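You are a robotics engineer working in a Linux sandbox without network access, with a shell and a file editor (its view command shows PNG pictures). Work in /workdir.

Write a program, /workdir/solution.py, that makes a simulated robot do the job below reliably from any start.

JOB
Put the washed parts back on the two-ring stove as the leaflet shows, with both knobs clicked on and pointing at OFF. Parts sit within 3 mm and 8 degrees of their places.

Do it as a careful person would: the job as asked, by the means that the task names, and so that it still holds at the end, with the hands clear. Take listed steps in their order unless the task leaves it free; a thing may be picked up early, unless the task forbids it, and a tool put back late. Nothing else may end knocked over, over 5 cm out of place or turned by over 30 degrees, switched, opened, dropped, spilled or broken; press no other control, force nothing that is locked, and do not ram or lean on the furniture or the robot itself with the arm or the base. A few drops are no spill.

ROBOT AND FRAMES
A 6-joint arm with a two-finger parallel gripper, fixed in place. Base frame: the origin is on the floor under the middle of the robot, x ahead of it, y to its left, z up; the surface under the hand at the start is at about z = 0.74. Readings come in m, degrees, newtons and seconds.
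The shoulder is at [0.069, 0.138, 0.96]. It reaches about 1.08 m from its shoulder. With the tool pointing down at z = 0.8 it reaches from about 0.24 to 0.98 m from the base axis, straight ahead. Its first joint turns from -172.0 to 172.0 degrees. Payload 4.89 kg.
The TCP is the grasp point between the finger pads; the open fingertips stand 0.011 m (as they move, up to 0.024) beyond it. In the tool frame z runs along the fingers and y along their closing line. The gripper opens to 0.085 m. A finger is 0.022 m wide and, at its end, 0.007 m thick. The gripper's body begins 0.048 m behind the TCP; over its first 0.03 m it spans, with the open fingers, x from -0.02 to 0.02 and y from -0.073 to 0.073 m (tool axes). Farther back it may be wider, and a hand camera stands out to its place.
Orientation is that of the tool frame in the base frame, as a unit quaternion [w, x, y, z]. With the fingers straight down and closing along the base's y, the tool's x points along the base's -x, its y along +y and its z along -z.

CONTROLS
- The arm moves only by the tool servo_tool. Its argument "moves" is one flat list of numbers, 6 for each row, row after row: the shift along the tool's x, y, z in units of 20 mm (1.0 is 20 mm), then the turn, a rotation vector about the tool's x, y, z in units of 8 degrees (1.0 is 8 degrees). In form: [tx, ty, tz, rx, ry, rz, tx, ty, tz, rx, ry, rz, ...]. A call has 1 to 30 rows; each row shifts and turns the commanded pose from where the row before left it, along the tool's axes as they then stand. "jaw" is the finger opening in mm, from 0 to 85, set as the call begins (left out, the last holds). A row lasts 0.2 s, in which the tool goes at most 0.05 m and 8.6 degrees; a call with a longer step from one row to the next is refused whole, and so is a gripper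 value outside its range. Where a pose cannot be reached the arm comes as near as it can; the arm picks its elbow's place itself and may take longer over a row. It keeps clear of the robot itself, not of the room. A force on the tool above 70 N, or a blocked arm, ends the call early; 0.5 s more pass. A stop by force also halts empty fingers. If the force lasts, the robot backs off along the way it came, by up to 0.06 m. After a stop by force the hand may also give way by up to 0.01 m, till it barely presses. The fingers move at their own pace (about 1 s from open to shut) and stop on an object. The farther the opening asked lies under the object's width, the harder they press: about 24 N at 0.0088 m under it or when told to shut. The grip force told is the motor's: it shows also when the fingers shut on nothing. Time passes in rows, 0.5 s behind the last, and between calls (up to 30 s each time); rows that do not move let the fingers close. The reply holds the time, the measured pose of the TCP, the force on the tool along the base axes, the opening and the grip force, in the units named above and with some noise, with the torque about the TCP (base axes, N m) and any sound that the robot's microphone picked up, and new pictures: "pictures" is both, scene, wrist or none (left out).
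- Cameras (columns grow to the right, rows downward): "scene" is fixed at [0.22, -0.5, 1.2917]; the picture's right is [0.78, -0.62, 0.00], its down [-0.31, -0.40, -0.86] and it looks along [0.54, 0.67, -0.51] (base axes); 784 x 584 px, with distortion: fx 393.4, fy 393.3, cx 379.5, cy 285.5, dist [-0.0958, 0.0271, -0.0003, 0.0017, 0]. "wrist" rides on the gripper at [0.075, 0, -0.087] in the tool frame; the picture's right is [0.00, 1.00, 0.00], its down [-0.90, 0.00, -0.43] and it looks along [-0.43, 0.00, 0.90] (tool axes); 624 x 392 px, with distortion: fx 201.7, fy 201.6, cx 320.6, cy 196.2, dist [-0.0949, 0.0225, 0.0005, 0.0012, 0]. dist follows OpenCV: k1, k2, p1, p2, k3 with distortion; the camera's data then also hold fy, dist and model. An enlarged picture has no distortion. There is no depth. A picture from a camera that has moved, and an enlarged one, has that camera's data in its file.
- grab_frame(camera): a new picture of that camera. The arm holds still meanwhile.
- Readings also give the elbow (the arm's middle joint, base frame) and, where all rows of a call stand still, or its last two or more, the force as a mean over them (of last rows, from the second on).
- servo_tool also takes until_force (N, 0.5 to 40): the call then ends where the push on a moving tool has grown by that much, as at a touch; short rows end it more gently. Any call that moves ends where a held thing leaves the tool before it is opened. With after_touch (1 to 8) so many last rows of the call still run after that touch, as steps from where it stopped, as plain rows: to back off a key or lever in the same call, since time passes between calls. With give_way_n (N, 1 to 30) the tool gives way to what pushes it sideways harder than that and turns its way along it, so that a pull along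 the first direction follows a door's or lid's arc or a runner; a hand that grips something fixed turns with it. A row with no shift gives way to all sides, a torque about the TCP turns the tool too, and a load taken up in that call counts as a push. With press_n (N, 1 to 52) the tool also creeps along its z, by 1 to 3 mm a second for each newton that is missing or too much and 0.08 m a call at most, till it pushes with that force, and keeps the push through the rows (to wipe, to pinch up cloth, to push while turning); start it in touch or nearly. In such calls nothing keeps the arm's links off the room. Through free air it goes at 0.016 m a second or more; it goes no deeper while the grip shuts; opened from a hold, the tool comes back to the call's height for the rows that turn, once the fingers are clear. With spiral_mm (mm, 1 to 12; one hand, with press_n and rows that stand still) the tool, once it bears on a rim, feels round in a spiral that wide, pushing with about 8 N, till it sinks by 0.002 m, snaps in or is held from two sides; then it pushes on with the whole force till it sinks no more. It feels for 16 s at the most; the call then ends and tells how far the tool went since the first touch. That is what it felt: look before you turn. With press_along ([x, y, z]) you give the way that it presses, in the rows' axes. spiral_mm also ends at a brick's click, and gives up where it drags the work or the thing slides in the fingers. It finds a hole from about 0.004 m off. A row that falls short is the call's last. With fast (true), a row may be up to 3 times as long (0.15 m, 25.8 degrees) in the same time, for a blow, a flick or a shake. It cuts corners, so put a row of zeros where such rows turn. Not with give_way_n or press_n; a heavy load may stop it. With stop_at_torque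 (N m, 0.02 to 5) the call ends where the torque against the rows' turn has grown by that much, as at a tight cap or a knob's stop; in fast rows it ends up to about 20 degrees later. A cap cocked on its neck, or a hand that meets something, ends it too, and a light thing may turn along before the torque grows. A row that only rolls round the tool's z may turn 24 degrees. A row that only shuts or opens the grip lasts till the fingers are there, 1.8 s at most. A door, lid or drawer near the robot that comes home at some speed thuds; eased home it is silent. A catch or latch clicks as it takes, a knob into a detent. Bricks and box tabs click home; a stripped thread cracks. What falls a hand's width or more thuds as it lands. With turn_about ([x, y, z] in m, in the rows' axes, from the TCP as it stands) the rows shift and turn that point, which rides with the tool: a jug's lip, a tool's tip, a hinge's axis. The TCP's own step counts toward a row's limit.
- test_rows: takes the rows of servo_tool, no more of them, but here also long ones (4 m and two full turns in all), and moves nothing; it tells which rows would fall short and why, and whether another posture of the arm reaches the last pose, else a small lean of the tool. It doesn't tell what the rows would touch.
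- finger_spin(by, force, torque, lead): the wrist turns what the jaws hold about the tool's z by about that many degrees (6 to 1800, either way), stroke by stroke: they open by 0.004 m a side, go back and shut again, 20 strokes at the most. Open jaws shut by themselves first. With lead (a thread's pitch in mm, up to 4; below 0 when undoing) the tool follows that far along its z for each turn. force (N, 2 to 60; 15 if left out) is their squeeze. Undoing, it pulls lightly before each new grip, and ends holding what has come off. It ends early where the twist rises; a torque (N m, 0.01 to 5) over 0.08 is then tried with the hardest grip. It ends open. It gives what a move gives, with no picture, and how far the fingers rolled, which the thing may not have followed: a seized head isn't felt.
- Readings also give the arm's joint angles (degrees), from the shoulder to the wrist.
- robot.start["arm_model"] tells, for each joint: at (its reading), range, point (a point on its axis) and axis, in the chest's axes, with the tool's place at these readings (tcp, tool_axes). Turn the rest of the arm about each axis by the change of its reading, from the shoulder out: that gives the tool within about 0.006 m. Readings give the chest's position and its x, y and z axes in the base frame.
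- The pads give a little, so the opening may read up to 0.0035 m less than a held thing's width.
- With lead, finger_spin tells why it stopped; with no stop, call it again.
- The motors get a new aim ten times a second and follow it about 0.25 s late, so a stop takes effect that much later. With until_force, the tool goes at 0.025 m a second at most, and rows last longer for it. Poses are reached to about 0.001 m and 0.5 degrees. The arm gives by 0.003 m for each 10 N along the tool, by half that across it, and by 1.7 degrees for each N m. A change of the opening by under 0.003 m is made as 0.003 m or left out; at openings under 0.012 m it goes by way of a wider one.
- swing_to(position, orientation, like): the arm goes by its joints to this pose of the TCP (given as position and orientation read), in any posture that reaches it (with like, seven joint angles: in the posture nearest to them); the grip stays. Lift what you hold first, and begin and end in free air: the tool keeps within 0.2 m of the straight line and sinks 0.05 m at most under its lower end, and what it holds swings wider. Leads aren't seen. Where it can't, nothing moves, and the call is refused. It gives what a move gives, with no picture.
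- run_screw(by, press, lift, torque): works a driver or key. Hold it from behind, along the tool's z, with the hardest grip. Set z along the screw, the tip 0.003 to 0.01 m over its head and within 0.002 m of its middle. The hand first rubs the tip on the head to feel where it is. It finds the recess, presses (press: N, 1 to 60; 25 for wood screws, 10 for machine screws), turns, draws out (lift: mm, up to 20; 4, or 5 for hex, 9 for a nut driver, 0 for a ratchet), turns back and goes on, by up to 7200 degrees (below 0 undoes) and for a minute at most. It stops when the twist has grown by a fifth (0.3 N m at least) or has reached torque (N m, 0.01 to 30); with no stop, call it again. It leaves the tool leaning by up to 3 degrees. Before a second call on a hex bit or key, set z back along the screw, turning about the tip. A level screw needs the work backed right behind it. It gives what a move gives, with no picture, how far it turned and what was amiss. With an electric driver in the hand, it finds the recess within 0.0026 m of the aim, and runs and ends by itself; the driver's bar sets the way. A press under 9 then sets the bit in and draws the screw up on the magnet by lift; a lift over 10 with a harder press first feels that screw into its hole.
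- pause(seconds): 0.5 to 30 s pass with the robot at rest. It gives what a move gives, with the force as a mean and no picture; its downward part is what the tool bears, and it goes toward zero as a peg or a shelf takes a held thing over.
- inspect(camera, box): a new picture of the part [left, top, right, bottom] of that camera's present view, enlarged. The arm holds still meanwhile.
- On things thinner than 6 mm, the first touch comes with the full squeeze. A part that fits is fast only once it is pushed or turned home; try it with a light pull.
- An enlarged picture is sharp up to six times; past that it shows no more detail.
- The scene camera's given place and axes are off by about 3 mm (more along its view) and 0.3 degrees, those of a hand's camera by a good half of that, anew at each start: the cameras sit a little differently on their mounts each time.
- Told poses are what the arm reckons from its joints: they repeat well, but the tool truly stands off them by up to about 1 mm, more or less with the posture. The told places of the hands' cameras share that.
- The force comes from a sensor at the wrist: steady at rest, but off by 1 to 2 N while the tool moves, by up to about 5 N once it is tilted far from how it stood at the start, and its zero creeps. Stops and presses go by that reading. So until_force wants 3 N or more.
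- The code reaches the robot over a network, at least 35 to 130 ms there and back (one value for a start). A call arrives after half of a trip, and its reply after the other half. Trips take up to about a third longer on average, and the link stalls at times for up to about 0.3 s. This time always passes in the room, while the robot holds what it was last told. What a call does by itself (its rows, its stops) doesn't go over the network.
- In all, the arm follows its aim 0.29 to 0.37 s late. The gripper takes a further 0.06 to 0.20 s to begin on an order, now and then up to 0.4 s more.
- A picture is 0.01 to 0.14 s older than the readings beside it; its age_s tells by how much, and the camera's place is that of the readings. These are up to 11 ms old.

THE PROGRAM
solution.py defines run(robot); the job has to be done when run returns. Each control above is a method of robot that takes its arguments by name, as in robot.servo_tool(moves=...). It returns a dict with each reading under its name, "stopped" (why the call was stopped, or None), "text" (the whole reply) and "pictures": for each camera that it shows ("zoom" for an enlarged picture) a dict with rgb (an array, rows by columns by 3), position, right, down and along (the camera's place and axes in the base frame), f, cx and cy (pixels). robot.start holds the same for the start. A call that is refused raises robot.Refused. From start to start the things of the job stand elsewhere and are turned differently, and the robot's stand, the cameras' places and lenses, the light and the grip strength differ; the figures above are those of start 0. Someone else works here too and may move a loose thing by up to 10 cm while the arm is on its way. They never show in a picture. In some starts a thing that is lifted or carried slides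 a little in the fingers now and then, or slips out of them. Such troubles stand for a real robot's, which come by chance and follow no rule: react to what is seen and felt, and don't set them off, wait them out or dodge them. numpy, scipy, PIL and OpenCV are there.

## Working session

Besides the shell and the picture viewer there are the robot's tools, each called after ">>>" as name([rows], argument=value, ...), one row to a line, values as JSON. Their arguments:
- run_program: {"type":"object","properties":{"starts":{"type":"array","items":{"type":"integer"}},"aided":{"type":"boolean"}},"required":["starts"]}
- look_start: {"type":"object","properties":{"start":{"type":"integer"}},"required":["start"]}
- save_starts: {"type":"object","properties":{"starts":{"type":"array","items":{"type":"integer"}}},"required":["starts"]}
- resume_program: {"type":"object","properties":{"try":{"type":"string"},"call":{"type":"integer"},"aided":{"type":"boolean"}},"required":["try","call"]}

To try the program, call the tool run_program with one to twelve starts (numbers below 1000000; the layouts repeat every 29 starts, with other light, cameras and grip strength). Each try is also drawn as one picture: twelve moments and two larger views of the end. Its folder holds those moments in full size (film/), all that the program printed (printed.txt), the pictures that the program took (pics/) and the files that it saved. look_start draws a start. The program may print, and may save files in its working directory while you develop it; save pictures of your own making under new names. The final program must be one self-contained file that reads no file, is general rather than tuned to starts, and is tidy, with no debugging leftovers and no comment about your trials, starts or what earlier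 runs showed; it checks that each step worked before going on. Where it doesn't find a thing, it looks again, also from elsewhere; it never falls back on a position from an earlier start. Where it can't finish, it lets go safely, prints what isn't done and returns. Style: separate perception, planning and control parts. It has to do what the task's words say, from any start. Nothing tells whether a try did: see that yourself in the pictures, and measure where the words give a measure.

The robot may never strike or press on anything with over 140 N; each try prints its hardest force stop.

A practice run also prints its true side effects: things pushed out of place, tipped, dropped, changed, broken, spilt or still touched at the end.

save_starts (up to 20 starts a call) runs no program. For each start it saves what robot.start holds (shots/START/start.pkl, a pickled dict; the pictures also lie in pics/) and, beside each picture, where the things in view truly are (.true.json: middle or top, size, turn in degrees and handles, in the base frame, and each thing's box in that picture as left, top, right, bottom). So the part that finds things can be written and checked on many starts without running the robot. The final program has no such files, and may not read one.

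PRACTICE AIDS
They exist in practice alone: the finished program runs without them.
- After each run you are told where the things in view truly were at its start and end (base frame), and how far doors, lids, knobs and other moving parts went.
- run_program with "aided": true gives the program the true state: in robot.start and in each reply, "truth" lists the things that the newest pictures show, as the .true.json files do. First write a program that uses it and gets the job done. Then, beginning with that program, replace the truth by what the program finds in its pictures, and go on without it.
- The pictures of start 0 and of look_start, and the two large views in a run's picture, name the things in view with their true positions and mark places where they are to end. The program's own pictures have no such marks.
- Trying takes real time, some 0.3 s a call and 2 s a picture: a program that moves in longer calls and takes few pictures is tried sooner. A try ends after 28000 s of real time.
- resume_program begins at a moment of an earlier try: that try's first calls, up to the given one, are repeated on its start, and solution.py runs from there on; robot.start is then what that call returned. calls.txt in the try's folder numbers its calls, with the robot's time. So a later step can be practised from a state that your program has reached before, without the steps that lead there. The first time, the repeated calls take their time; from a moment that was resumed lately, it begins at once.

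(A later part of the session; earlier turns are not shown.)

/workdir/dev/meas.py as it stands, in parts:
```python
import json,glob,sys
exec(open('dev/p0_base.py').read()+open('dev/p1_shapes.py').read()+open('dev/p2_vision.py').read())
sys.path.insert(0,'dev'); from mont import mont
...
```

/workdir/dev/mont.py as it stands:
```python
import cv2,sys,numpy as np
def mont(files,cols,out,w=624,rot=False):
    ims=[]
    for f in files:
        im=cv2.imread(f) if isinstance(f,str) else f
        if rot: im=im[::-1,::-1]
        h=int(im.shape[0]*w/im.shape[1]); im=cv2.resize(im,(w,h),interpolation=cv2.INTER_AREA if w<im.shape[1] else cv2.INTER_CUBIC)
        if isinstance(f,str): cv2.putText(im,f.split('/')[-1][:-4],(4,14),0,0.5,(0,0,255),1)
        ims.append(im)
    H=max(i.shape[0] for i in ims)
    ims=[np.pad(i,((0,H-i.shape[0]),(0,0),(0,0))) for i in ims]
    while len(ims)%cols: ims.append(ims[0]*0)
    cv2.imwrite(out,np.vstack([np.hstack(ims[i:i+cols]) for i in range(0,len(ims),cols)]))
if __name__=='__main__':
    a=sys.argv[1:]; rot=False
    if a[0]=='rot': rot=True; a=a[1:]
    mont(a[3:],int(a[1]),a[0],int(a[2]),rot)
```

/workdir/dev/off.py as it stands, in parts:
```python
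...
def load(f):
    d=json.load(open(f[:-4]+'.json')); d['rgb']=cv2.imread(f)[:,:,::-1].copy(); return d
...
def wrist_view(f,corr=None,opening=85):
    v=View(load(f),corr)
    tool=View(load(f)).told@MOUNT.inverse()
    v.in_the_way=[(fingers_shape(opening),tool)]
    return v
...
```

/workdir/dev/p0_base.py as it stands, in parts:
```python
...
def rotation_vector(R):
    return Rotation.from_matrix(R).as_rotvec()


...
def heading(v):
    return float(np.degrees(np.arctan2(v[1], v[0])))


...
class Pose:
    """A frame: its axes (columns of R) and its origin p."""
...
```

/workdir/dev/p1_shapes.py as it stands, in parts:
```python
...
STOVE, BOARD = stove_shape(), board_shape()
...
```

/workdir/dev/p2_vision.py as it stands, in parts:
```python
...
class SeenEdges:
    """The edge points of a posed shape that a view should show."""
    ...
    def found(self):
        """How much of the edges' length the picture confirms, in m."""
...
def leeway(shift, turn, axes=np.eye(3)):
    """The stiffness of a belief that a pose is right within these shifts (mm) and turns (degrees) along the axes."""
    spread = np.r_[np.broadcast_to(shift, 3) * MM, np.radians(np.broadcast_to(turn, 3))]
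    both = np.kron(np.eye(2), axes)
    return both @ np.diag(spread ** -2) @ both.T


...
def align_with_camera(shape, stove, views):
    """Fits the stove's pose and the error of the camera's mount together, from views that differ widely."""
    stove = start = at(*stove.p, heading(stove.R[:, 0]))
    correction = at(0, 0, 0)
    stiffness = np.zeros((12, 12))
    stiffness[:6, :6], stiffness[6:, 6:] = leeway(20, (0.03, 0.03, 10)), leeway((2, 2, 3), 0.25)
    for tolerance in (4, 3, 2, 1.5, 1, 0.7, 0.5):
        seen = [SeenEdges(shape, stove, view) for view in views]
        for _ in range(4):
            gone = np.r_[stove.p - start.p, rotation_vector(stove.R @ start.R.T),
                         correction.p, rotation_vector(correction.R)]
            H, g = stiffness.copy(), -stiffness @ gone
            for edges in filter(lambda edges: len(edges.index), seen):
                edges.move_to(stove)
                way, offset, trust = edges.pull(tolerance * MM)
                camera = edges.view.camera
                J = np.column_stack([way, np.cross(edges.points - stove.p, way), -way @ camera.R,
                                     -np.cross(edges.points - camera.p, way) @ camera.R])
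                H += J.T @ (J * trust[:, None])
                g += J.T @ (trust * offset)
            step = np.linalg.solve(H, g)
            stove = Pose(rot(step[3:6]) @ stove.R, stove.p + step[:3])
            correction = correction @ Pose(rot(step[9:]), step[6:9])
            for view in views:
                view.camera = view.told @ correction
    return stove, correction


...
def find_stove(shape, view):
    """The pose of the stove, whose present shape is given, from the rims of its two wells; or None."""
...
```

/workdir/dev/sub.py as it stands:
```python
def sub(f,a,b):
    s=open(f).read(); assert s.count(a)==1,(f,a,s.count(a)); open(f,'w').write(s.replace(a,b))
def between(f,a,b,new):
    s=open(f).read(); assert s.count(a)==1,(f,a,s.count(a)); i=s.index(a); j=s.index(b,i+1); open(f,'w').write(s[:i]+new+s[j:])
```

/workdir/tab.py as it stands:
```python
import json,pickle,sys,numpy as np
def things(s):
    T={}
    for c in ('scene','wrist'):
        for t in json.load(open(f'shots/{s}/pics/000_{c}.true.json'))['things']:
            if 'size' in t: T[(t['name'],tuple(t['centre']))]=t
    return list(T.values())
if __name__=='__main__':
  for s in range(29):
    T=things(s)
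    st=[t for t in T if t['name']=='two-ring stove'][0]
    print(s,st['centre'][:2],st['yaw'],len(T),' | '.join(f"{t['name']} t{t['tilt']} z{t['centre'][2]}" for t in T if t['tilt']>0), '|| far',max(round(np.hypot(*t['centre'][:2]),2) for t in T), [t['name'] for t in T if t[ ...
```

```bash
cd /workdir && cut -c1-170 runs/013_start75/printed.txt | grep -v "stove_in\|lower goal" | sed -n '1,16p;62,125p'
```

```text
  cal ([774.6, 229.6, 806.1], [0.0, -0.0, 0.1]) ([-0.1, 2.0, -1.3], [0.0, 0.1, 0.1])
  discover pic9 th=False 10.6s missing [] 
      + pan support [880.6, -68.1, 780.5] t0 n1 s0.86 f0.98 m1073 TRUE-EST [0.4, 0.1, 0.5] t0 y57.0 
      + pan support [804.3, 524.6, 780.5] t0 n1 s0.81 f0.96 m1036 TRUE-EST [0.7, 0.4, 0.5] t0 y-101.0 
      + drip pan [629.1, 509.4, 757.2] t0 n1 s0.90 f1.00 m676 TRUE-EST [0.9, 0.6, 0.8] t0 y-90.0 
      + drip pan [613.0, -72.4, 757.1] t0 n1 s0.86 f1.00 m633 TRUE-EST [1.0, 0.4, 0.9] t0 y110.0 
      + large burner [621.1, 702.7, 755.1] t0 n1 s0.83 f1.00 m380 TRUE-EST [0.9, 0.3, 0.9] t0 y-92.0 
      + large flame ring [604.1, 629.5, 757.6] t0 n1 s0.90 f1.00 m330 TRUE-EST [0.9, 0.5, 0.4] t0 y-90.0 
      + small burner [749.0, -272.6, 755.2] t179 n2 s0.87 f1.00 m221 TRUE-EST [-0.0, 0.6, 0.8] t180 y-21.0 
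      + trivet [568.2, 234.6, 759.7] t15 n1 s0.90 f1.00 m225 TRUE-EST [-0.2, 0.4, -0.7] t0 y-60.0 
      + large cover [604.5, 394.2, 757.6] t0 n2 s0.81 f1.00 m186 TRUE-EST [0.5, 0.8, 0.4] t0 y-90.0 
      + small flame ring [640.7, -217.4, 755.2] t27 n1 s0.74 f0.99 m161 TRUE-EST [1.3, 0.4, 0.8] t27 y7.0 
      + knob [617.6, 156.1, 762.6] t0 n1 s0.75 f0.96 m137 TRUE-EST [0.4, 0.9, 0.4] t0 y81.0 
      + knob [604.6, 314.7, 762.6] t0 n1 s0.74 f0.96 m140 TRUE-EST [0.4, 0.3, 0.4] t0 y-115.0 
      + small cover [604.6, 64.1, 757.6] t0 n2 s0.73 f1.00 m121 TRUE-EST [0.4, 0.9, 0.4] t0 y-90.0
  pick knob l0 d6.0 a0 g9 w12 st0 yaw-24 1.4s
  pick large burner l0 d10.0 a0 g9 w56 st0 yaw51 0.9s
    . 180s {'jaw': 74.0}  [] [801.8, 142.5, 903.0] [0.2, 0.0, -0.3] w 0.0745
  review pic22 large burner [621.4, 702.7, 755.1] t0 n2 s0.79 f1.00 m348 TRUE-EST [0.6, 0.3, 0.9] t0 y-92.0 moved 0.3/0.0
  pick large burner l0 d10.0 a0 g9 w56 st0 yaw54 0.5s
    . 192s {'jaw': 0.0}  [] [621.6, 702.6, 770.7] [0.9, -0.4, 0.3] w 0.0547
  held pic23 s0.77 f1.00 m287 d [-0.9, -0.5, -0.4] [0.1, -0.1, 0.0] t0  TRUE-EST [0.4, 0.1, 0.5] t0 y-122.0
    . 205s {'until_force': 4} stopped in row 12: touch [] [801.8, 317.8, 838.7] [1.2, -0.4, 0.8] w 0.0547
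    . 207s {'jaw': 74.0}  [] [801.8, 317.8, 838.7] [1.0, -0.6, 0.5] w 0.0749
  seen pic24 left large burner ('large burner [802.2, 317.5, 823.7] t0 n1 s0.75 f1.00 m317 TRUE-EST [-0.2, 0.5, 0.3] t0 y-122.0', [0.3, 0.2])
left large burner: seated
  pick small burner l-125 d5.0 a-4 g9 w44 st54 yaw28 15.3s
    . 226s {'jaw': 62.0}  [] [801.8, 317.8, 908.4] [0.5, -0.7, -0.2] w 0.0616
  review pic25 small burner [749.3, -272.8, 755.1] t179 n3 s0.64 f1.00 m126 TRUE-EST [-0.3, 0.8, 0.9] t180 y-21.0 moved 0.4/0.6
  review pic25 small flame ring [641.2, -217.6, 754.8] t27 n2 s0.75 f1.00 m161 TRUE-EST [0.8, 0.6, 1.2] t27 y7.0 moved 0.6/0.2
  pick small burner l-125 d5.0 a-4 g9 w44 st54 yaw33 17.2s
    . 260s {'jaw': 0.0}  [] [758.9, -266.1, 763.8] [-0.6, -2.6, 0.8] w 0.0431
  held pic26 s0.78 f0.46 m95 d [1.6, -0.8, -1.4] [-0.1, 0.5, -0.1] t70  TRUE-EST [1.0, 0.7, 0.3] t71 y-103.0
    . 274s {'until_force': 3.5} stopped in row 13: touch [] [643.3, -55.5, 780.5] [2.5, -1.6, -1.2] w 0.0431
    . 275s {'jaw': 62.0}  [] [643.3, -55.5, 780.5] [2.7, -1.6, -1.7] w 0.0619
  review pic27 pan support [870.6, -68.5, 780.4] t0 n2 s0.47 f0.85 m139 TRUE-EST [10.4, 0.5, 0.6] t0 y57.0 moved 10.0/0.0
  review pic27 small flame ring [642.2, -222.3, 754.4] t24 n1 s0.84 f1.00 m46 TRUE-EST [-0.2, 5.3, 1.6] t27 y7.0 moved 4.9/4.6
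  review pic27 small cover [604.4, 64.6, 757.6] t0 n3 s0.82 f1.00 m119 TRUE-EST [0.6, 0.4, 0.4] t0 y-90.0 moved 0.2/0.0
  discover pic27 th=False 0.5s missing [] 
      + small burner [1000.2, -209.4, 755.1] t0 n1 s0.50 f0.98 m26 TRUE-EST [-350.2, 152.4, 14.9] t56 y-109.0
  pick small burner l-15 d7.0 a0 g9 w44 st15 yaw-4 0.5s
  review pic28 LOST small burner s0.01 f1.00 m-187
  discover pic28 th=False 0.3s missing ['small burner']
  discover pic28 th=True 0.6s missing ['small burner']
right small burner: the part is no longer where it was
  discover pic29 th=False 0.6s missing ['small burner']
  discover pic29 th=True 1.5s missing ['small burner']
  discover pic30 th=False 0.5s missing ['small burner']
  discover pic30 th=True 1.2s missing ['small burner']
  review pic31 pan support [880.6, -68.2, 780.3] t0 n3 s0.80 f0.98 m835 TRUE-EST [0.4, 0.2, 0.7] t0 y57.0 moved 10.0/0.1
  discover pic31 th=False 0.3s missing ['small burner']
  discover pic31 th=True 0.6s missing ['small burner']
  review pic32 pan support [880.6, -67.9, 780.3] t0 n3 s0.82 f0.98 m947 TRUE-EST [0.4, -0.1, 0.7] t0 y57.0 moved 0.2/0.0
  review pic32 small flame ring [641.3, -217.7, 754.9] t26 n2 s0.82 f1.00 m219 TRUE-EST [0.7, 0.7, 1.1] t27 y7.0 moved 4.7/3.7
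  discover pic32 th=False 0.4s missing ['small burner']
  discover pic32 th=True 0.8s missing ['small burner']
  review pic33 pan support [880.5, -68.2, 780.6] t0 n3 s0.79 f0.99 m929 TRUE-EST [0.5, 0.2, 0.4] t0 y57.0 moved 0.4/0.0
  discover pic33 th=False 0.8s missing [] 
      + small burner [1084.1, 246.2, 757.8] t61 n1 s0.62 f1.00 m132 TRUE-EST [-434.1, -303.2, 12.2] t56 y-109.0
  pick small burner None 0.4s
  review pic34 LOST small burner s0.28 f1.00 m-51
  discover pic34 th=False 1.1s missing [] 
      + small burner [1083.0, 175.1, 757.8] t51 n1 s0.75 f1.00 m204 TRUE-EST [-433.0, -232.1, 12.2] t56 y-109.0
right small burner: the hand had no way to the part
  review pic35 small burner [1081.9, 171.4, 766.4] t61 n2 s0.68 f1.00 m159 TRUE-EST [-431.9, -228.4, 3.6] t56 y-109.0 moved 9.4/15.6
  pick small burner None 0.4s
  pick pan support l-5 d9.0 a0 g9 w6 st5 yaw13 0.8s
    . 335s {'jaw': 24.0}  [] [905.6, 203.6, 1024.4] [1.3, -0.6, -0.3] w 0.0239
  review pic36 pan support [880.6, -68.4, 780.5] t0 n3 s0.81 f1.00 m1022 TRUE-EST [0.4, 0.4, 0.5] t0 y57.0 moved 0.2/0.1
  pick pan support l-5 d9.0 a0 g9 w6 st5 yaw12 0.3s
    . 344s {'jaw': 0.0}  [] [911.9, -61.7, 821.7] [0.6, 0.4, 0.4] w 0.0061
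  held pic37 s0.83 f0.98 m954 d [-0.1, -1.1, -0.2] [-0.1, -0.1, -0.0] t0  TRUE-EST [0.2, 0.7, 0.6] t0 y45.0
    . 357s {'until_force': 3.5} stopped in row 13: touch [] [686.6, -53.6, 821.6] [0.7, -0.9, -2.5] w 0.0061
    . 359s {'jaw': 24.0}  [] [686.6, -53.5, 821.7] [0.5, -0.3, -0.1] w 0.0239
  review pic38 small cover [604.3, 64.8, 757.6] t0 n3 s0.79 f1.00 m152 TRUE-EST [0.7, 0.2, 0.4] t0 y-90.0 moved 0.2/0.0
  discover pic38 th=False 0.3s missing [] 
      + pan support [655.1, -54.1, 780.5] t0 n1 s0.89 f0.99 m1205 TRUE-EST [-0.1, 0.1, 0.5] t0 y45.0
right small burner: the hand had no way to the part
  review pic39 small flame ring [641.3, -217.6, 754.8] t27 n3 s0.75 f0.98 m152 TRUE-EST [0.7, 0.6, 1.2] t27 y7.0 moved 0.2/0.6
  review pic39 small cover [604.3, 64.9, 757.6] t0 n3 s0.90 f0.99 m151 TRUE-EST [0.7, 0.1, 0.4] t0 y-90.0 moved 0.1/0.0
```

```bash
cd /workdir && cut -c1-170 runs/013_start76/printed.txt | grep -v "stove_in\|lower goal\|'jaw'" | sed -n '15,52p'; echo; grep -n -A28 "pic40" runs/013_start76/printed.txt | cut -c1-170 | grep -v "stove_in\|lower goal\|'jaw'" | head -30; echo; cut -c1-170 runs/013_start85/printed.txt | sed -n '14,30p'
```

```text
  pick knob l0 d6.0 a0 g9 w12 st0 yaw5 1.4s
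  review pic10 trivet [622.0, 265.3, 758.9] t0 n2 s0.91 f0.93 m252 TRUE-EST [0.0, 0.7, 0.1] t0 y81.0 moved 2.4/12.1
  review pic10 knob [651.9, 338.7, 763.4] t0 n2 s0.74 f0.96 m126 TRUE-EST [0.1, 0.3, -0.4] t0 y-85.0 moved 0.8/0.6
  discover pic10 th=False 0.3s missing ['small flame ring']
  discover pic10 th=True 0.9s missing [] 
      + small flame ring [666.3, 294.1, 818.8] t128 n1 s0.49 f0.77 m6 TRUE-EST [36.7, -407.1, -60.8] t0 y70.0
  pick knob None 5.7s
  pick knob None 5.4s
  pick trivet l0 d8.0 a0 g9 w60 st0 yaw7 3.1s
  review pic11 trivet [622.0, 265.4, 759.0] t0 n3 s0.73 f0.93 m175 TRUE-EST [-0.0, 0.6, 0.0] t0 y81.0 moved 0.1/0.0
  review pic11 knob [654.9, 194.4, 763.4] t0 n2 s0.60 f0.99 m70 TRUE-EST [0.1, 0.6, -0.4] t0 y-65.0 moved 0.5/179.0
  pick trivet l0 d8.0 a0 g9 w60 st0 yaw6 2.6s
  held pic12 s0.82 f0.80 m155 d [-0.5, -0.6, -0.1] [0.2, -0.0, 0.0] t0  TRUE-EST [-0.1, 0.5, 0.6] t1 y75.0
    . 102s {'until_force': 3.5} stopped in row 13: touch [] [820.9, 10.7, 775.7] [0.3, 0.3, 0.3] w 0.0581
  discover pic13 th=False 0.2s missing [] 
      + trivet [817.5, 10.1, 758.9] t0 n1 s0.88 f0.95 m230 TRUE-EST [0.5, 0.9, 0.1] t0 y75.0
left knob: the hand had no way to the part
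  review pic14 pan support [869.5, -141.5, 781.2] t0 n2 s0.80 f0.98 m964 TRUE-EST [0.5, 0.5, -0.2] t0 y-152.0 moved 0.2/0.0
  review pic14 trivet [817.4, 10.2, 758.9] t0 n2 s0.88 f1.00 m236 TRUE-EST [0.6, 0.8, 0.1] t0 y75.0 moved 0.2/0.0
  pick knob None 5.5s
  pick small flame ring l-80 d11.5 a4 g9 w44 st51 yaw174 2.0s
  review pic15 large cover [653.6, 444.5, 758.5] t0 n3 s0.74 f0.99 m138 TRUE-EST [1.4, 0.5, -0.5] t0 y-90.0 moved 0.6/0.0
  review pic15 knob [654.3, 194.7, 763.4] t0 n3 s0.73 f0.96 m114 TRUE-EST [0.7, 0.3, -0.4] t0 y-65.0 moved 0.6/180.0
  review pic15 knob [650.3, 338.4, 764.8] t5 n3 s0.67 f0.93 m109 TRUE-EST [1.7, 0.6, -1.8] t0 y-85.0 moved 2.2/5.2
  review pic15 LOST small flame ring s0.52 f0.52 m7
  discover pic15 th=False 0.2s missing ['small flame ring']
  discover pic15 th=True 0.6s missing ['small flame ring']
left knob: the part is no longer where it was
  review pic16 drip pan [679.3, -0.6, 757.9] t0 n2 s0.89 f0.96 m418 TRUE-EST [0.7, 0.6, 0.1] t0 y-90.0 moved 0.0/0.0
  review pic16 large cover [653.6, 444.4, 758.5] t0 n3 s0.73 f0.99 m141 TRUE-EST [1.4, 0.6, -0.5] t0 y-90.0 moved 0.1/0.0
  review pic16 knob [654.3, 194.7, 763.4] t0 n3 s0.71 f0.90 m118 TRUE-EST [0.7, 0.3, -0.4] t0 y-65.0 moved 0.0/0.3
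  review pic16 knob [651.3, 338.8, 763.4] t0 n3 s0.73 f0.94 m131 TRUE-EST [0.7, 0.2, -0.4] t0 y-85.0 moved 1.7/5.2
  review pic16 small cover [654.7, 114.2, 758.3] t0 n3 s0.69 f0.97 m95 TRUE-EST [0.3, 0.8, -0.3] t0 y-90.0 moved 0.0/0.0
  discover pic16 th=False 0.2s missing ['small flame ring']
  discover pic16 th=True 0.6s missing ['small flame ring']
  pick knob l0 d6.0 a0 g9 w12 st0 yaw5 0.6s
  review pic17 knob [651.3, 338.9, 763.4] t0 n3 s0.66 f0.96 m99 TRUE-EST [0.7, 0.1, -0.4] t0 y-85.0 moved 0.1/0.1
  discover pic17 th=False 0.3s missing ['small flame ring']

168:  seen pic40 left large flame ring ('large flame ring [851.7, 367.3, 840.5] t1 n1 s0.80 f0.81 m236 TRUE-EST [0.3, 0.7, -0.5] t0 y-19.0', [0.5, 0.9])
169-left large flame ring: seated
170-  pick small flame ring l0 d4.5 a0 g9 w44 st26 yaw24 1.6s
172-  review pic41 LOST small flame ring s0.09 f0.89 m-143
173-  discover pic41 th=False 0.6s missing [] 
174-      + small flame ring [508.0, 206.6, 757.7] t34 n1 s0.56 f1.00 m40 TRUE-EST [195.0, -319.6, 0.3] t0 y70.0
175-right small flame ring: the part is no longer where it was
176-  review pic42 LOST small flame ring s0.03 f0.19 m-25
177-  discover pic42 th=False 0.2s missing ['small flame ring']
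178-  discover pic42 th=True 0.8s missing [] 
179-      + small flame ring [533.5, -117.3, 762.6] t82 n1 s0.51 f0.99 m26 TRUE-EST [169.5, 4.3, -4.6] t0 y70.0
180-  pick small flame ring l-30 d0.5 a0 g9 w44 st52 yaw35 3.9s
181-  review pic43 LOST small flame ring s0.05 f0.00 m-0
182-  discover pic43 th=False 0.5s missing ['small flame ring']
183-  discover pic43 th=True 1.6s missing ['small flame ring']
184-right small flame ring: the part is no longer where it was
185-  review pic44 small cover [655.1, 114.9, 758.3] t0 n3 s0.62 f0.98 m78 TRUE-EST [-0.1, 0.1, -0.3] t0 y-90.0 moved 0.1/0.0
186-  discover pic44 th=False 0.2s missing [] 
187-      + small flame ring [700.2, -113.4, 762.4] t0 n1 s0.85 f0.60 m128 TRUE-EST [2.8, 0.4, -4.4] t0 y70.0
188-  pick small flame ring l0 d4.5 a0 g9 w44 st0 yaw1 1.0s
189-  review pic45 small flame ring [703.0, -113.4, 758.3] t0 n2 s0.57 f0.88 m99 TRUE-EST [-0.0, 0.4, -0.3] t0 y70.0 moved 5.0/0.0
190-  pick small flame ring l0 d4.5 a0 g9 w44 st0 yaw-3 0.9s
192-  held pic46 s0.81 f1.00 m213 d [-0.3, -0.2, 0.1] [0.1, 0.2, -0.0] t0  TRUE-EST [-0.1, -0.6, 0.0] t0 y98.0
195-    . 454s {'until_force': 4} stopped in row 9: touch [] [853.0, 192.0, 857.7] [-0.4, 0.3, 0.6] w 0.0437

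      + knob [655.3, 365.6, 759.1] t0 n1 s0.76 f0.94 m145 TRUE-EST [-0.3, -0.6, 3.9] t0 y-115.0 
      + small cover [627.0, 103.1, 754.2] t0 n2 s0.73 f0.99 m122 TRUE-EST [-0.0, -0.1, 3.8] t0 y-19.0
  pick knob l0 d6.0 a0 g9 w12 st0 yaw-25 1.2s
    . 47s {'jaw': 30.0}  [] [795.9, -90.0, 1073.7] [-1.0, 0.6, 0.4] w 0.0304
  review pic10 trivet [655.1, 280.3, 754.6] t0 n2 s0.94 f0.80 m192 TRUE-EST [-0.1, -0.3, 4.4] t0 y-90.0 moved 0.2/0.0
  review pic10 large cover [655.3, 445.7, 754.2] t0 n3 s0.65 f1.00 m129 TRUE-EST [-0.3, -0.7, 3.8] t0 y-90.0 moved 0.5/0.0
  review pic10 knob [655.1, 365.7, 759.1] t0 n2 s0.79 f0.96 m144 TRUE-EST [-0.1, -0.7, 3.9] t0 y-115.0 moved 0.2/0.2
  pick knob l0 d6.0 a0 g9 w12 st0 yaw-25 0.5s
    . 57s {'until_force': 5} stopped in row 6: touch [] [655.2, 365.1, 798.5] [-0.5, 0.6, 1.3] w 0.0304
left knob: the fingers met something on the way down
  review pic11 drip pan [679.8, 560.6, 753.8] t0 n2 s0.83 f0.83 m460 TRUE-EST [0.2, -0.6, 4.2] t0 y-90.0 moved 0.4/0.0
  review pic11 trivet [655.0, 280.2, 754.6] t0 n3 s0.87 f0.98 m241 TRUE-EST [0.0, -0.2, 4.4] t0 y-90.0 moved 0.2/0.0
  review pic11 large cover [655.2, 445.8, 754.2] t0 n3 s0.84 f0.99 m157 TRUE-EST [-0.2, -0.8, 3.8] t0 y-90.0 moved 0.2/0.0
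  review pic11 knob [654.9, 194.7, 759.1] t0 n2 s0.84 f0.93 m158 TRUE-EST [0.1, 0.3, 3.9] t0 y-65.0 moved 0.5/0.2
  review pic11 LOST knob s0.02 f0.00 m-0
  discover pic11 th=False 0.3s missing [] 
      + knob [641.7, 391.7, 759.1] t0 n1 s0.75 f0.94 m126 TRUE-EST [0.3, -0.7, 3.9] t0 y-120.0
```

```bash
cd /workdir && cat > dev/show.py <<'EOF'
import sys,glob,cv2,numpy as np
def run_pics(d): return [None]+[f for f in sorted(glob.glob(f'runs/{d}/pics/*.png')) if '/000_' not in f]
ims=[]
for a in sys.argv[2:]:
    d,ns=a.split(':'); d=glob.glob(f'runs/*_start{d}')[-1][5:] if d.isdigit() else d
    P=run_pics(d)
    for n in ns.split(','):
        im=cv2.imread(P[int(n)]); im=cv2.resize(im,(620,390),interpolation=cv2.INTER_AREA)
        cv2.putText(im,f'{d[4:]}:{n}',(5,18),0,0.6,(0,0,255),2); ims.append(im)
c=int(sys.argv[1])
while len(ims)%c: ims.append(np.zeros_like(ims[0]))
cv2.imwrite('/tmp/s.png',np.vstack([np.hstack(ims[i:i+c]) for i in range(0,len(ims),c)]))
EOF
python3 dev/show.py 3 69:24,31 75:27,29,34 76:8,44 63:31,39
```

```text
(no output)
```

View /tmp/s.png

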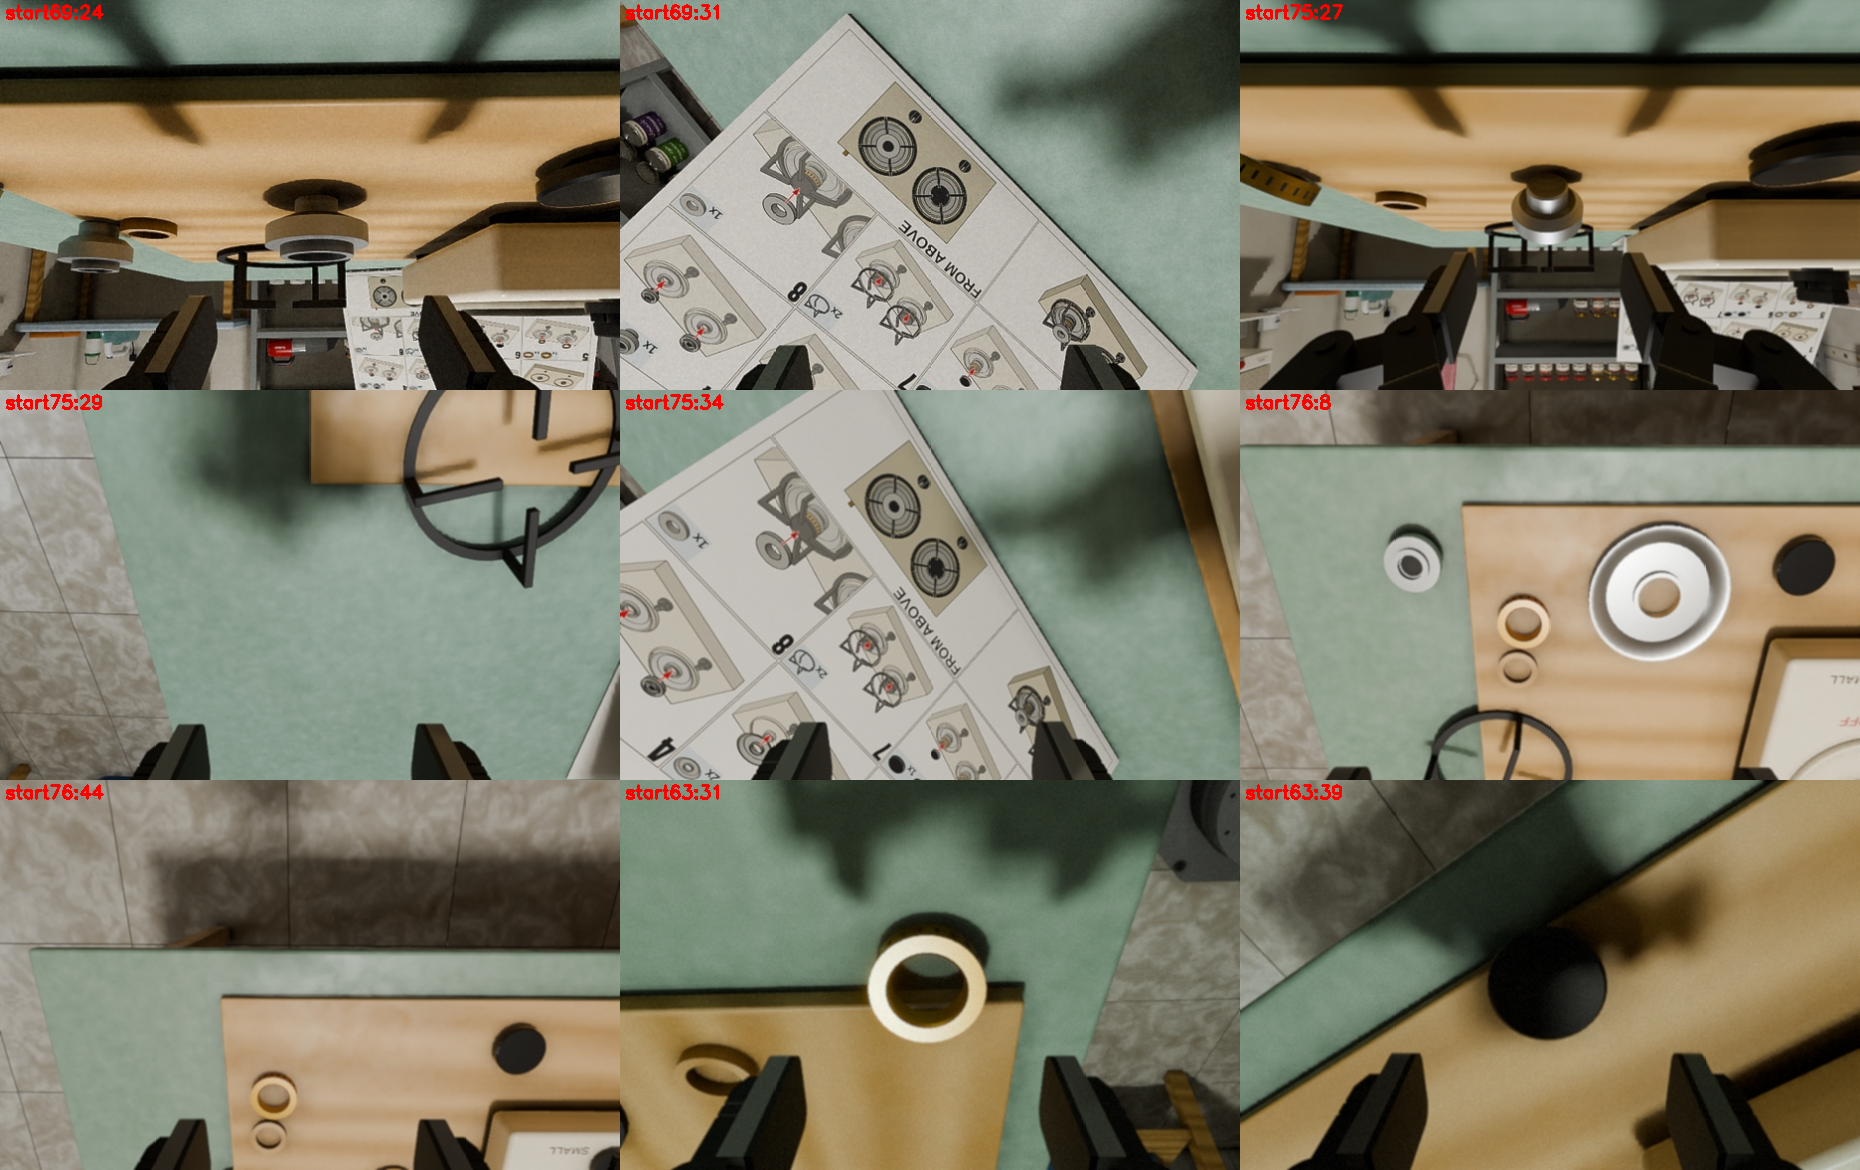

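```bash
cd /workdir && ls runs/013_start76 runs/013_start76/pics | head -20; cat dev/t_survey.py; grep -c . runs/013_start76/calls.txt; head -c 700 runs/013_start76/calls.txt; python3 -c "
import json;d=json.load(open('runs/013_start76/pics/'+sorted(__import__('os').listdir('runs/013_start76/pics'))[20].replace('.png','.json')));print(str(d)[:900])"
```

```text
runs/013_start76:
calls.txt
film
film.png
pics
printed.txt
solution.py

runs/013_start76/pics:
000_scene.json
000_scene.png
000_wrist.json
000_wrist.png
003_wrist.json
003_wrist.png
007_zoom.json
007_zoom.png
011_zoom.json
011_zoom.png
014_zoom.json
exec(open('dev/off.py').read())
for s in map(int,sys.argv[1:]):
    F=sorted(glob.glob(f'runs/011_start{s}/pics/*.png'))
    S,c=(Pose(*x) for x in pickle.load(open(f'/tmp/cal{s}.pkl','rb')))
    W=[wrist_view(f,c) for f in F[6:11]]
    t=time.time(); sc=Scene(S); sc.discover(W); sc.debug=[c[1:] for c in sc.debug if c]
    print('start',s,'time',round(time.time()-t,1),len(sc.debug),'missing',[k.name for k in sc.missing()])
    for T in true_things(s):
        if T['name'] not in NAMES: continue
        K=NAMES[T['name']]; C=np.array(T['centre'])
        near=sorted([c for c in sc.debug if np.linalg.norm(c[1].middle-C)<0.025],key=lambda c:-c[0].merit)
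        own=([c for c in near if c[1] in sc.parts and c[1].kind is K]+[c for c in near if c[1].kind is K])[:1]; oth=[c for c in near if c[1].kind is not K][:1]
        f=lambda c:f"{c[1].kind.name} m{c[0].merit*1000:.0f} s{c[0].share:.2f} f{c[0].finish:.2f} t{c[1].pose.tilt:.0f}"
        if not own or own[0][1] not in sc.parts or own[0][0].share<0.7 or own[0][0].finish<0.75 or np.abs(own[0][1].middle-C).max()>0.0025 or abs(own[0][1].pose.tilt-T['tilt'])>3 or (oth and oth[0][0].merit>0.55*own[0][0].merit) or (K is KNOB and abs(wrap(heading(own[0][1].pose.R[:,0])-T['yaw']-90))>4): print(f"  t{T['tilt']:<3}",*[f(c)+f" d{np.round((c[1].middle-C)*1000).astype(int)} n{len(c[1].views)}"+('' if c[1] in sc.parts else ' NOT TAKEN') for c in own] or ['NONE '+K.name],'|',*map(f,oth))
    far=[c for c in sc.debug if all(np.linalg.norm(c[1].middle-T['centre'])>0.025 for T in true_things(s) if T['name'] in NAMES)]
    print('   false:',[f(c) for c in sorted(far,key=lambda c:-c[0].merit)[:3]])
    mont([draw(v,[p.thing for p in sc.parts],[p.kind.name for p in sc.parts]) for v in W],2,f'/tmp/s{s}.png',800)
388
1 2.1 s servo_tool
2 3.1 s servo_tool
3 3.1 s grab_frame
4 6.6 s servo_tool
5 7.5 s servo_tool
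6 7.6 s inspect
7 10.7 s servo_tool
8 11.7 s servo_tool
9 11.7 s inspect
10 14.8 s servo_tool
11 15.8 s servo_tool
12 15.8 s inspect
13 19.7 s servo_tool
14 20.6 s servo_tool
15 20.6 s inspect
16 22.6 s servo_tool
17 23.6 s servo_tool
18 23.6 s inspect
19 26.4 s servo_tool
20 27.3 s servo_tool
21 27.4 s inspect
22 30.4 s servo_tool
23 31.3 s servo_tool
24 31.4 s inspect
25 33.6 s servo_tool
26 34.5 s servo_tool
27 34.5 s inspect
28 47.8 s servo_tool
29 51.4 s servo_tool
30 52.8 s servo_tool
31 53.7 s servo_tool
32 53.7 s inspect
33 71.2 s servo_tool
34 72.5 s servo_tool
35 74.1 s servo_tool
36 75.4{'position': [0.71, -0.0908, 1.1573], 'right': [-0.0011, 1.0, -0.0009], 'down': [0.8525, 0.0015, 0.5227], 'along': [0.5227, -0.0002, -0.8525], 'f': 503.4, 'cx': 311.9, 'cy': 303.6, 'age_s': 0.095}
```

```bash
cd /workdir && python3 - <<'EOF'
exec(open('dev/sub.py').read())
V='dev/p2_vision.py'
sub(V,'''    """Fits the stove's pose and the error of the camera's mount together, from views that differ widely."""''',
'''    """Fits the stove's pose, at its known height, and the error of the camera's mount, from views that differ widely."""''')
sub(V,'leeway(20, (0.03, 0.03, 10)), leeway((2, 2, 3), 0.25)','leeway((20, 20, 0.02), (0.03, 0.03, 10)), leeway((2, 2, 3), 0.25)')
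EOF
cat > dev/t_stove.py <<'EOF'
exec(open('dev/off.py').read())
RUNS={'011_start0':1,'011_start1':1,'011_start5':1,'011_start6':1,'011_start11':1,'011_start17':1,'012_start3':0,'013_start57':0,'013_start63':0,'013_start69':0,'013_start75':0,'013_start76':0,'013_start85':0}
for d in RUNS:
    s=int(d.split('start')[1]); P=run_pics(d)
    S=find_stove(STOVE,wrist_view(P[1])); V=[wrist_view(f) for f in P[2:5]]
    T=[t for t in true_things(s%29) if t['name']=='two-ring stove'][0]
    z1=S.p[2]
    S,c=align_with_camera(STOVE,Pose(S.R,np.r_[S.p[:2],0.807]),V)
    print(d,round(z1*1000,1),np.round(S.p*1000-np.r_[T['centre'][:2],0.807]*1000,1),round(heading(S.R[:,0])-90-T['yaw'],2),np.round(c.p*1000,1),np.round(np.degrees(rotation_vector(c.R)),2),[round(SeenEdges(STOVE,S,v).found()/SeenEdges(STOVE,S,v).lengths.sum(),2) for v in V])
    pickle.dump([(S.R,S.p),(c.R,c.p)],open(f'/tmp/cal{s}.pkl','wb'))
EOF
python3 dev/t_stove.py; grep -B8 -A8 "doesn't sit" runs/013_start57/printed.txt | cut -c1-180
```

```text
011_start0 804.3 [-0.7  0.8 -0. ] 0.17 [0.6 1.7 0.1] [ 0.19 -0.03 -0.1 ] [np.float64(0.84), np.float64(0.85), np.float64(0.85)]
011_start1 807.2 [-0.   0.4 -0. ] -0.02 [1.8 0.1 1. ] [-0.02 -0.02 -0.04] [np.float64(0.85), np.float64(0.87), np.float64(0.89)]
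011_start5 802.8 [-0.3 -0.5 -0. ] -0.03 [-0.3  3.7 -2.3] [0.18 0.09 0.03] [np.float64(0.86), np.float64(0.85), np.float64(0.89)]
011_start6 805.6 [ 0.   0.3 -0. ] -0.04 [0.1 1.2 0.5] [ 0.07 -0.07 -0.09] [np.float64(0.86), np.float64(0.85), np.float64(0.88)]
011_start11 797.2 [ 0.1  0.5 -0. ] -0.34 [ 1.2  0.8 -6.3] [-0.07  0.1   0.17] [np.float64(0.85), np.float64(0.85), np.float64(0.9)]
011_start17 805.5 [ 0.6 -0.1 -0. ] 0.02 [-0.8  1.1  0.1] [-0.04  0.02  0.01] [np.float64(0.87), np.float64(0.86), np.float64(0.89)]
012_start3 804.0 [ 0.2  1.  -0. ] 0.1 [-0.7  1.9  0.4] [-0.   -0.01  0.02] [np.float64(0.85), np.float64(0.87), np.float64(0.85)]
013_start57 807.0 [ 0.2  0.5 -0. ] 0.16 [0.5 1.  2.5] [0.05 0.03 0.12] [np.float64(0.86), np.float64(0.86), np.float64(0.86)]
013_start63 804.5 [ 0.2  0.1 -0. ] -0.01 [ 0.9  0.  -1.4] [0.04 0.05 0.08] [np.float64(0.84), np.float64(0.84), np.float64(0.82)]
013_start69 802.8 [-0.3  0.3 -0. ] 0.09 [-1.7  1.2  0.1] [-0.17 -0.03  0.15] [np.float64(0.86), np.float64(0.87), np.float64(0.86)]
013_start75 801.1 [-0.4 -0.4 -0. ] 0.08 [-0.1  2.6 -1.9] [0.01 0.07 0.07] [np.float64(0.87), np.float64(0.86), np.float64(0.86)]
013_start76 804.2 [-0.7  0.  -0. ] -0.04 [ 0.1  1.5 -0.6] [ 0.    0.01 -0.03] [np.float64(0.85), np.float64(0.83), np.float64(0.82)]
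013_start85 806.1 [ 1.   0.6 -0. ] 0.04 [0.8 2.2 1.1] [ 0.03  0.07 -0.01] [np.float64(0.88), np.float64(0.86), np.float64(0.87)]
    . 339s {'jaw': 0.0}  [] [625.8, 448.9, 772.6] [0.3, 0.1, 2.8] w 0.0572
  held pic39 s0.75 f1.00 m146 d [0.4, -0.2, 3.2] [-0.4, -1.2, -0.0] t1  TRUE-EST [-0.6, 0.4, 2.2] t1 y60.0
  stove_in [-0.1, -0.5, 0.6] s0.63 L1.47
  lower goal [853.6, 368.2, 865.3]
    . 352s {'until_force': 4} stopped in row 9: touch [] [853.0, 367.5, 864.3] [0.6, -0.2, 0.1] w 0.0568
    . 353s {'jaw': 76.0}  [] [853.0, 367.5, 864.3] [0.3, -0.3, -0.3] w 0.076
  stove_in [0.0, -0.4, 0.2] s0.78 L1.50
  seen pic40 left large cover ('large cover [851.1, 368.0, 846.5] t3 n1 s0.73 f0.99 m166 TRUE-EST [0.9, -0.0, 0.5] t0 y60.0', [2.0, 2.6])
left large cover: the part doesn't sit right
  review pic41 pan support [855.1, 575.4, 780.4] t0 n2 s0.84 f0.95 m911 TRUE-EST [-0.1, -0.4, 0.6] t0 y-101.0 moved 0.6/0.0
  review pic41 large cover [849.6, 368.4, 851.1] t0 n2 s0.74 f0.99 m149 TRUE-EST [2.4, -0.4, -4.1] t0 y60.0 moved 4.9/2.6
  pick large cover l0 d5.75 a0 g9 w58 st0 yaw-0 0.5s
  review pic42 large cover [849.3, 368.1, 851.1] t0 n3 s0.68 f0.99 m140 TRUE-EST [2.7, -0.1, -4.1] t0 y60.0 moved 0.4/0.0
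  pick large cover l0 d4.75 a0 g9 w58 st0 yaw7 0.5s
    . 370s {'jaw': 0.0}  [] [849.5, 367.8, 868.3] [0.5, 0.3, -0.3] w 0.0572
  held pic43 s0.70 f1.00 m124 d [-0.6, 0.1, 2.0] [-0.4, 1.9, 0.0] t2  TRUE-EST [1.3, 0.6, -1.8] t0 y60.0
  stove_in [0.2, -0.5, 0.4] s0.62 L1.50
```

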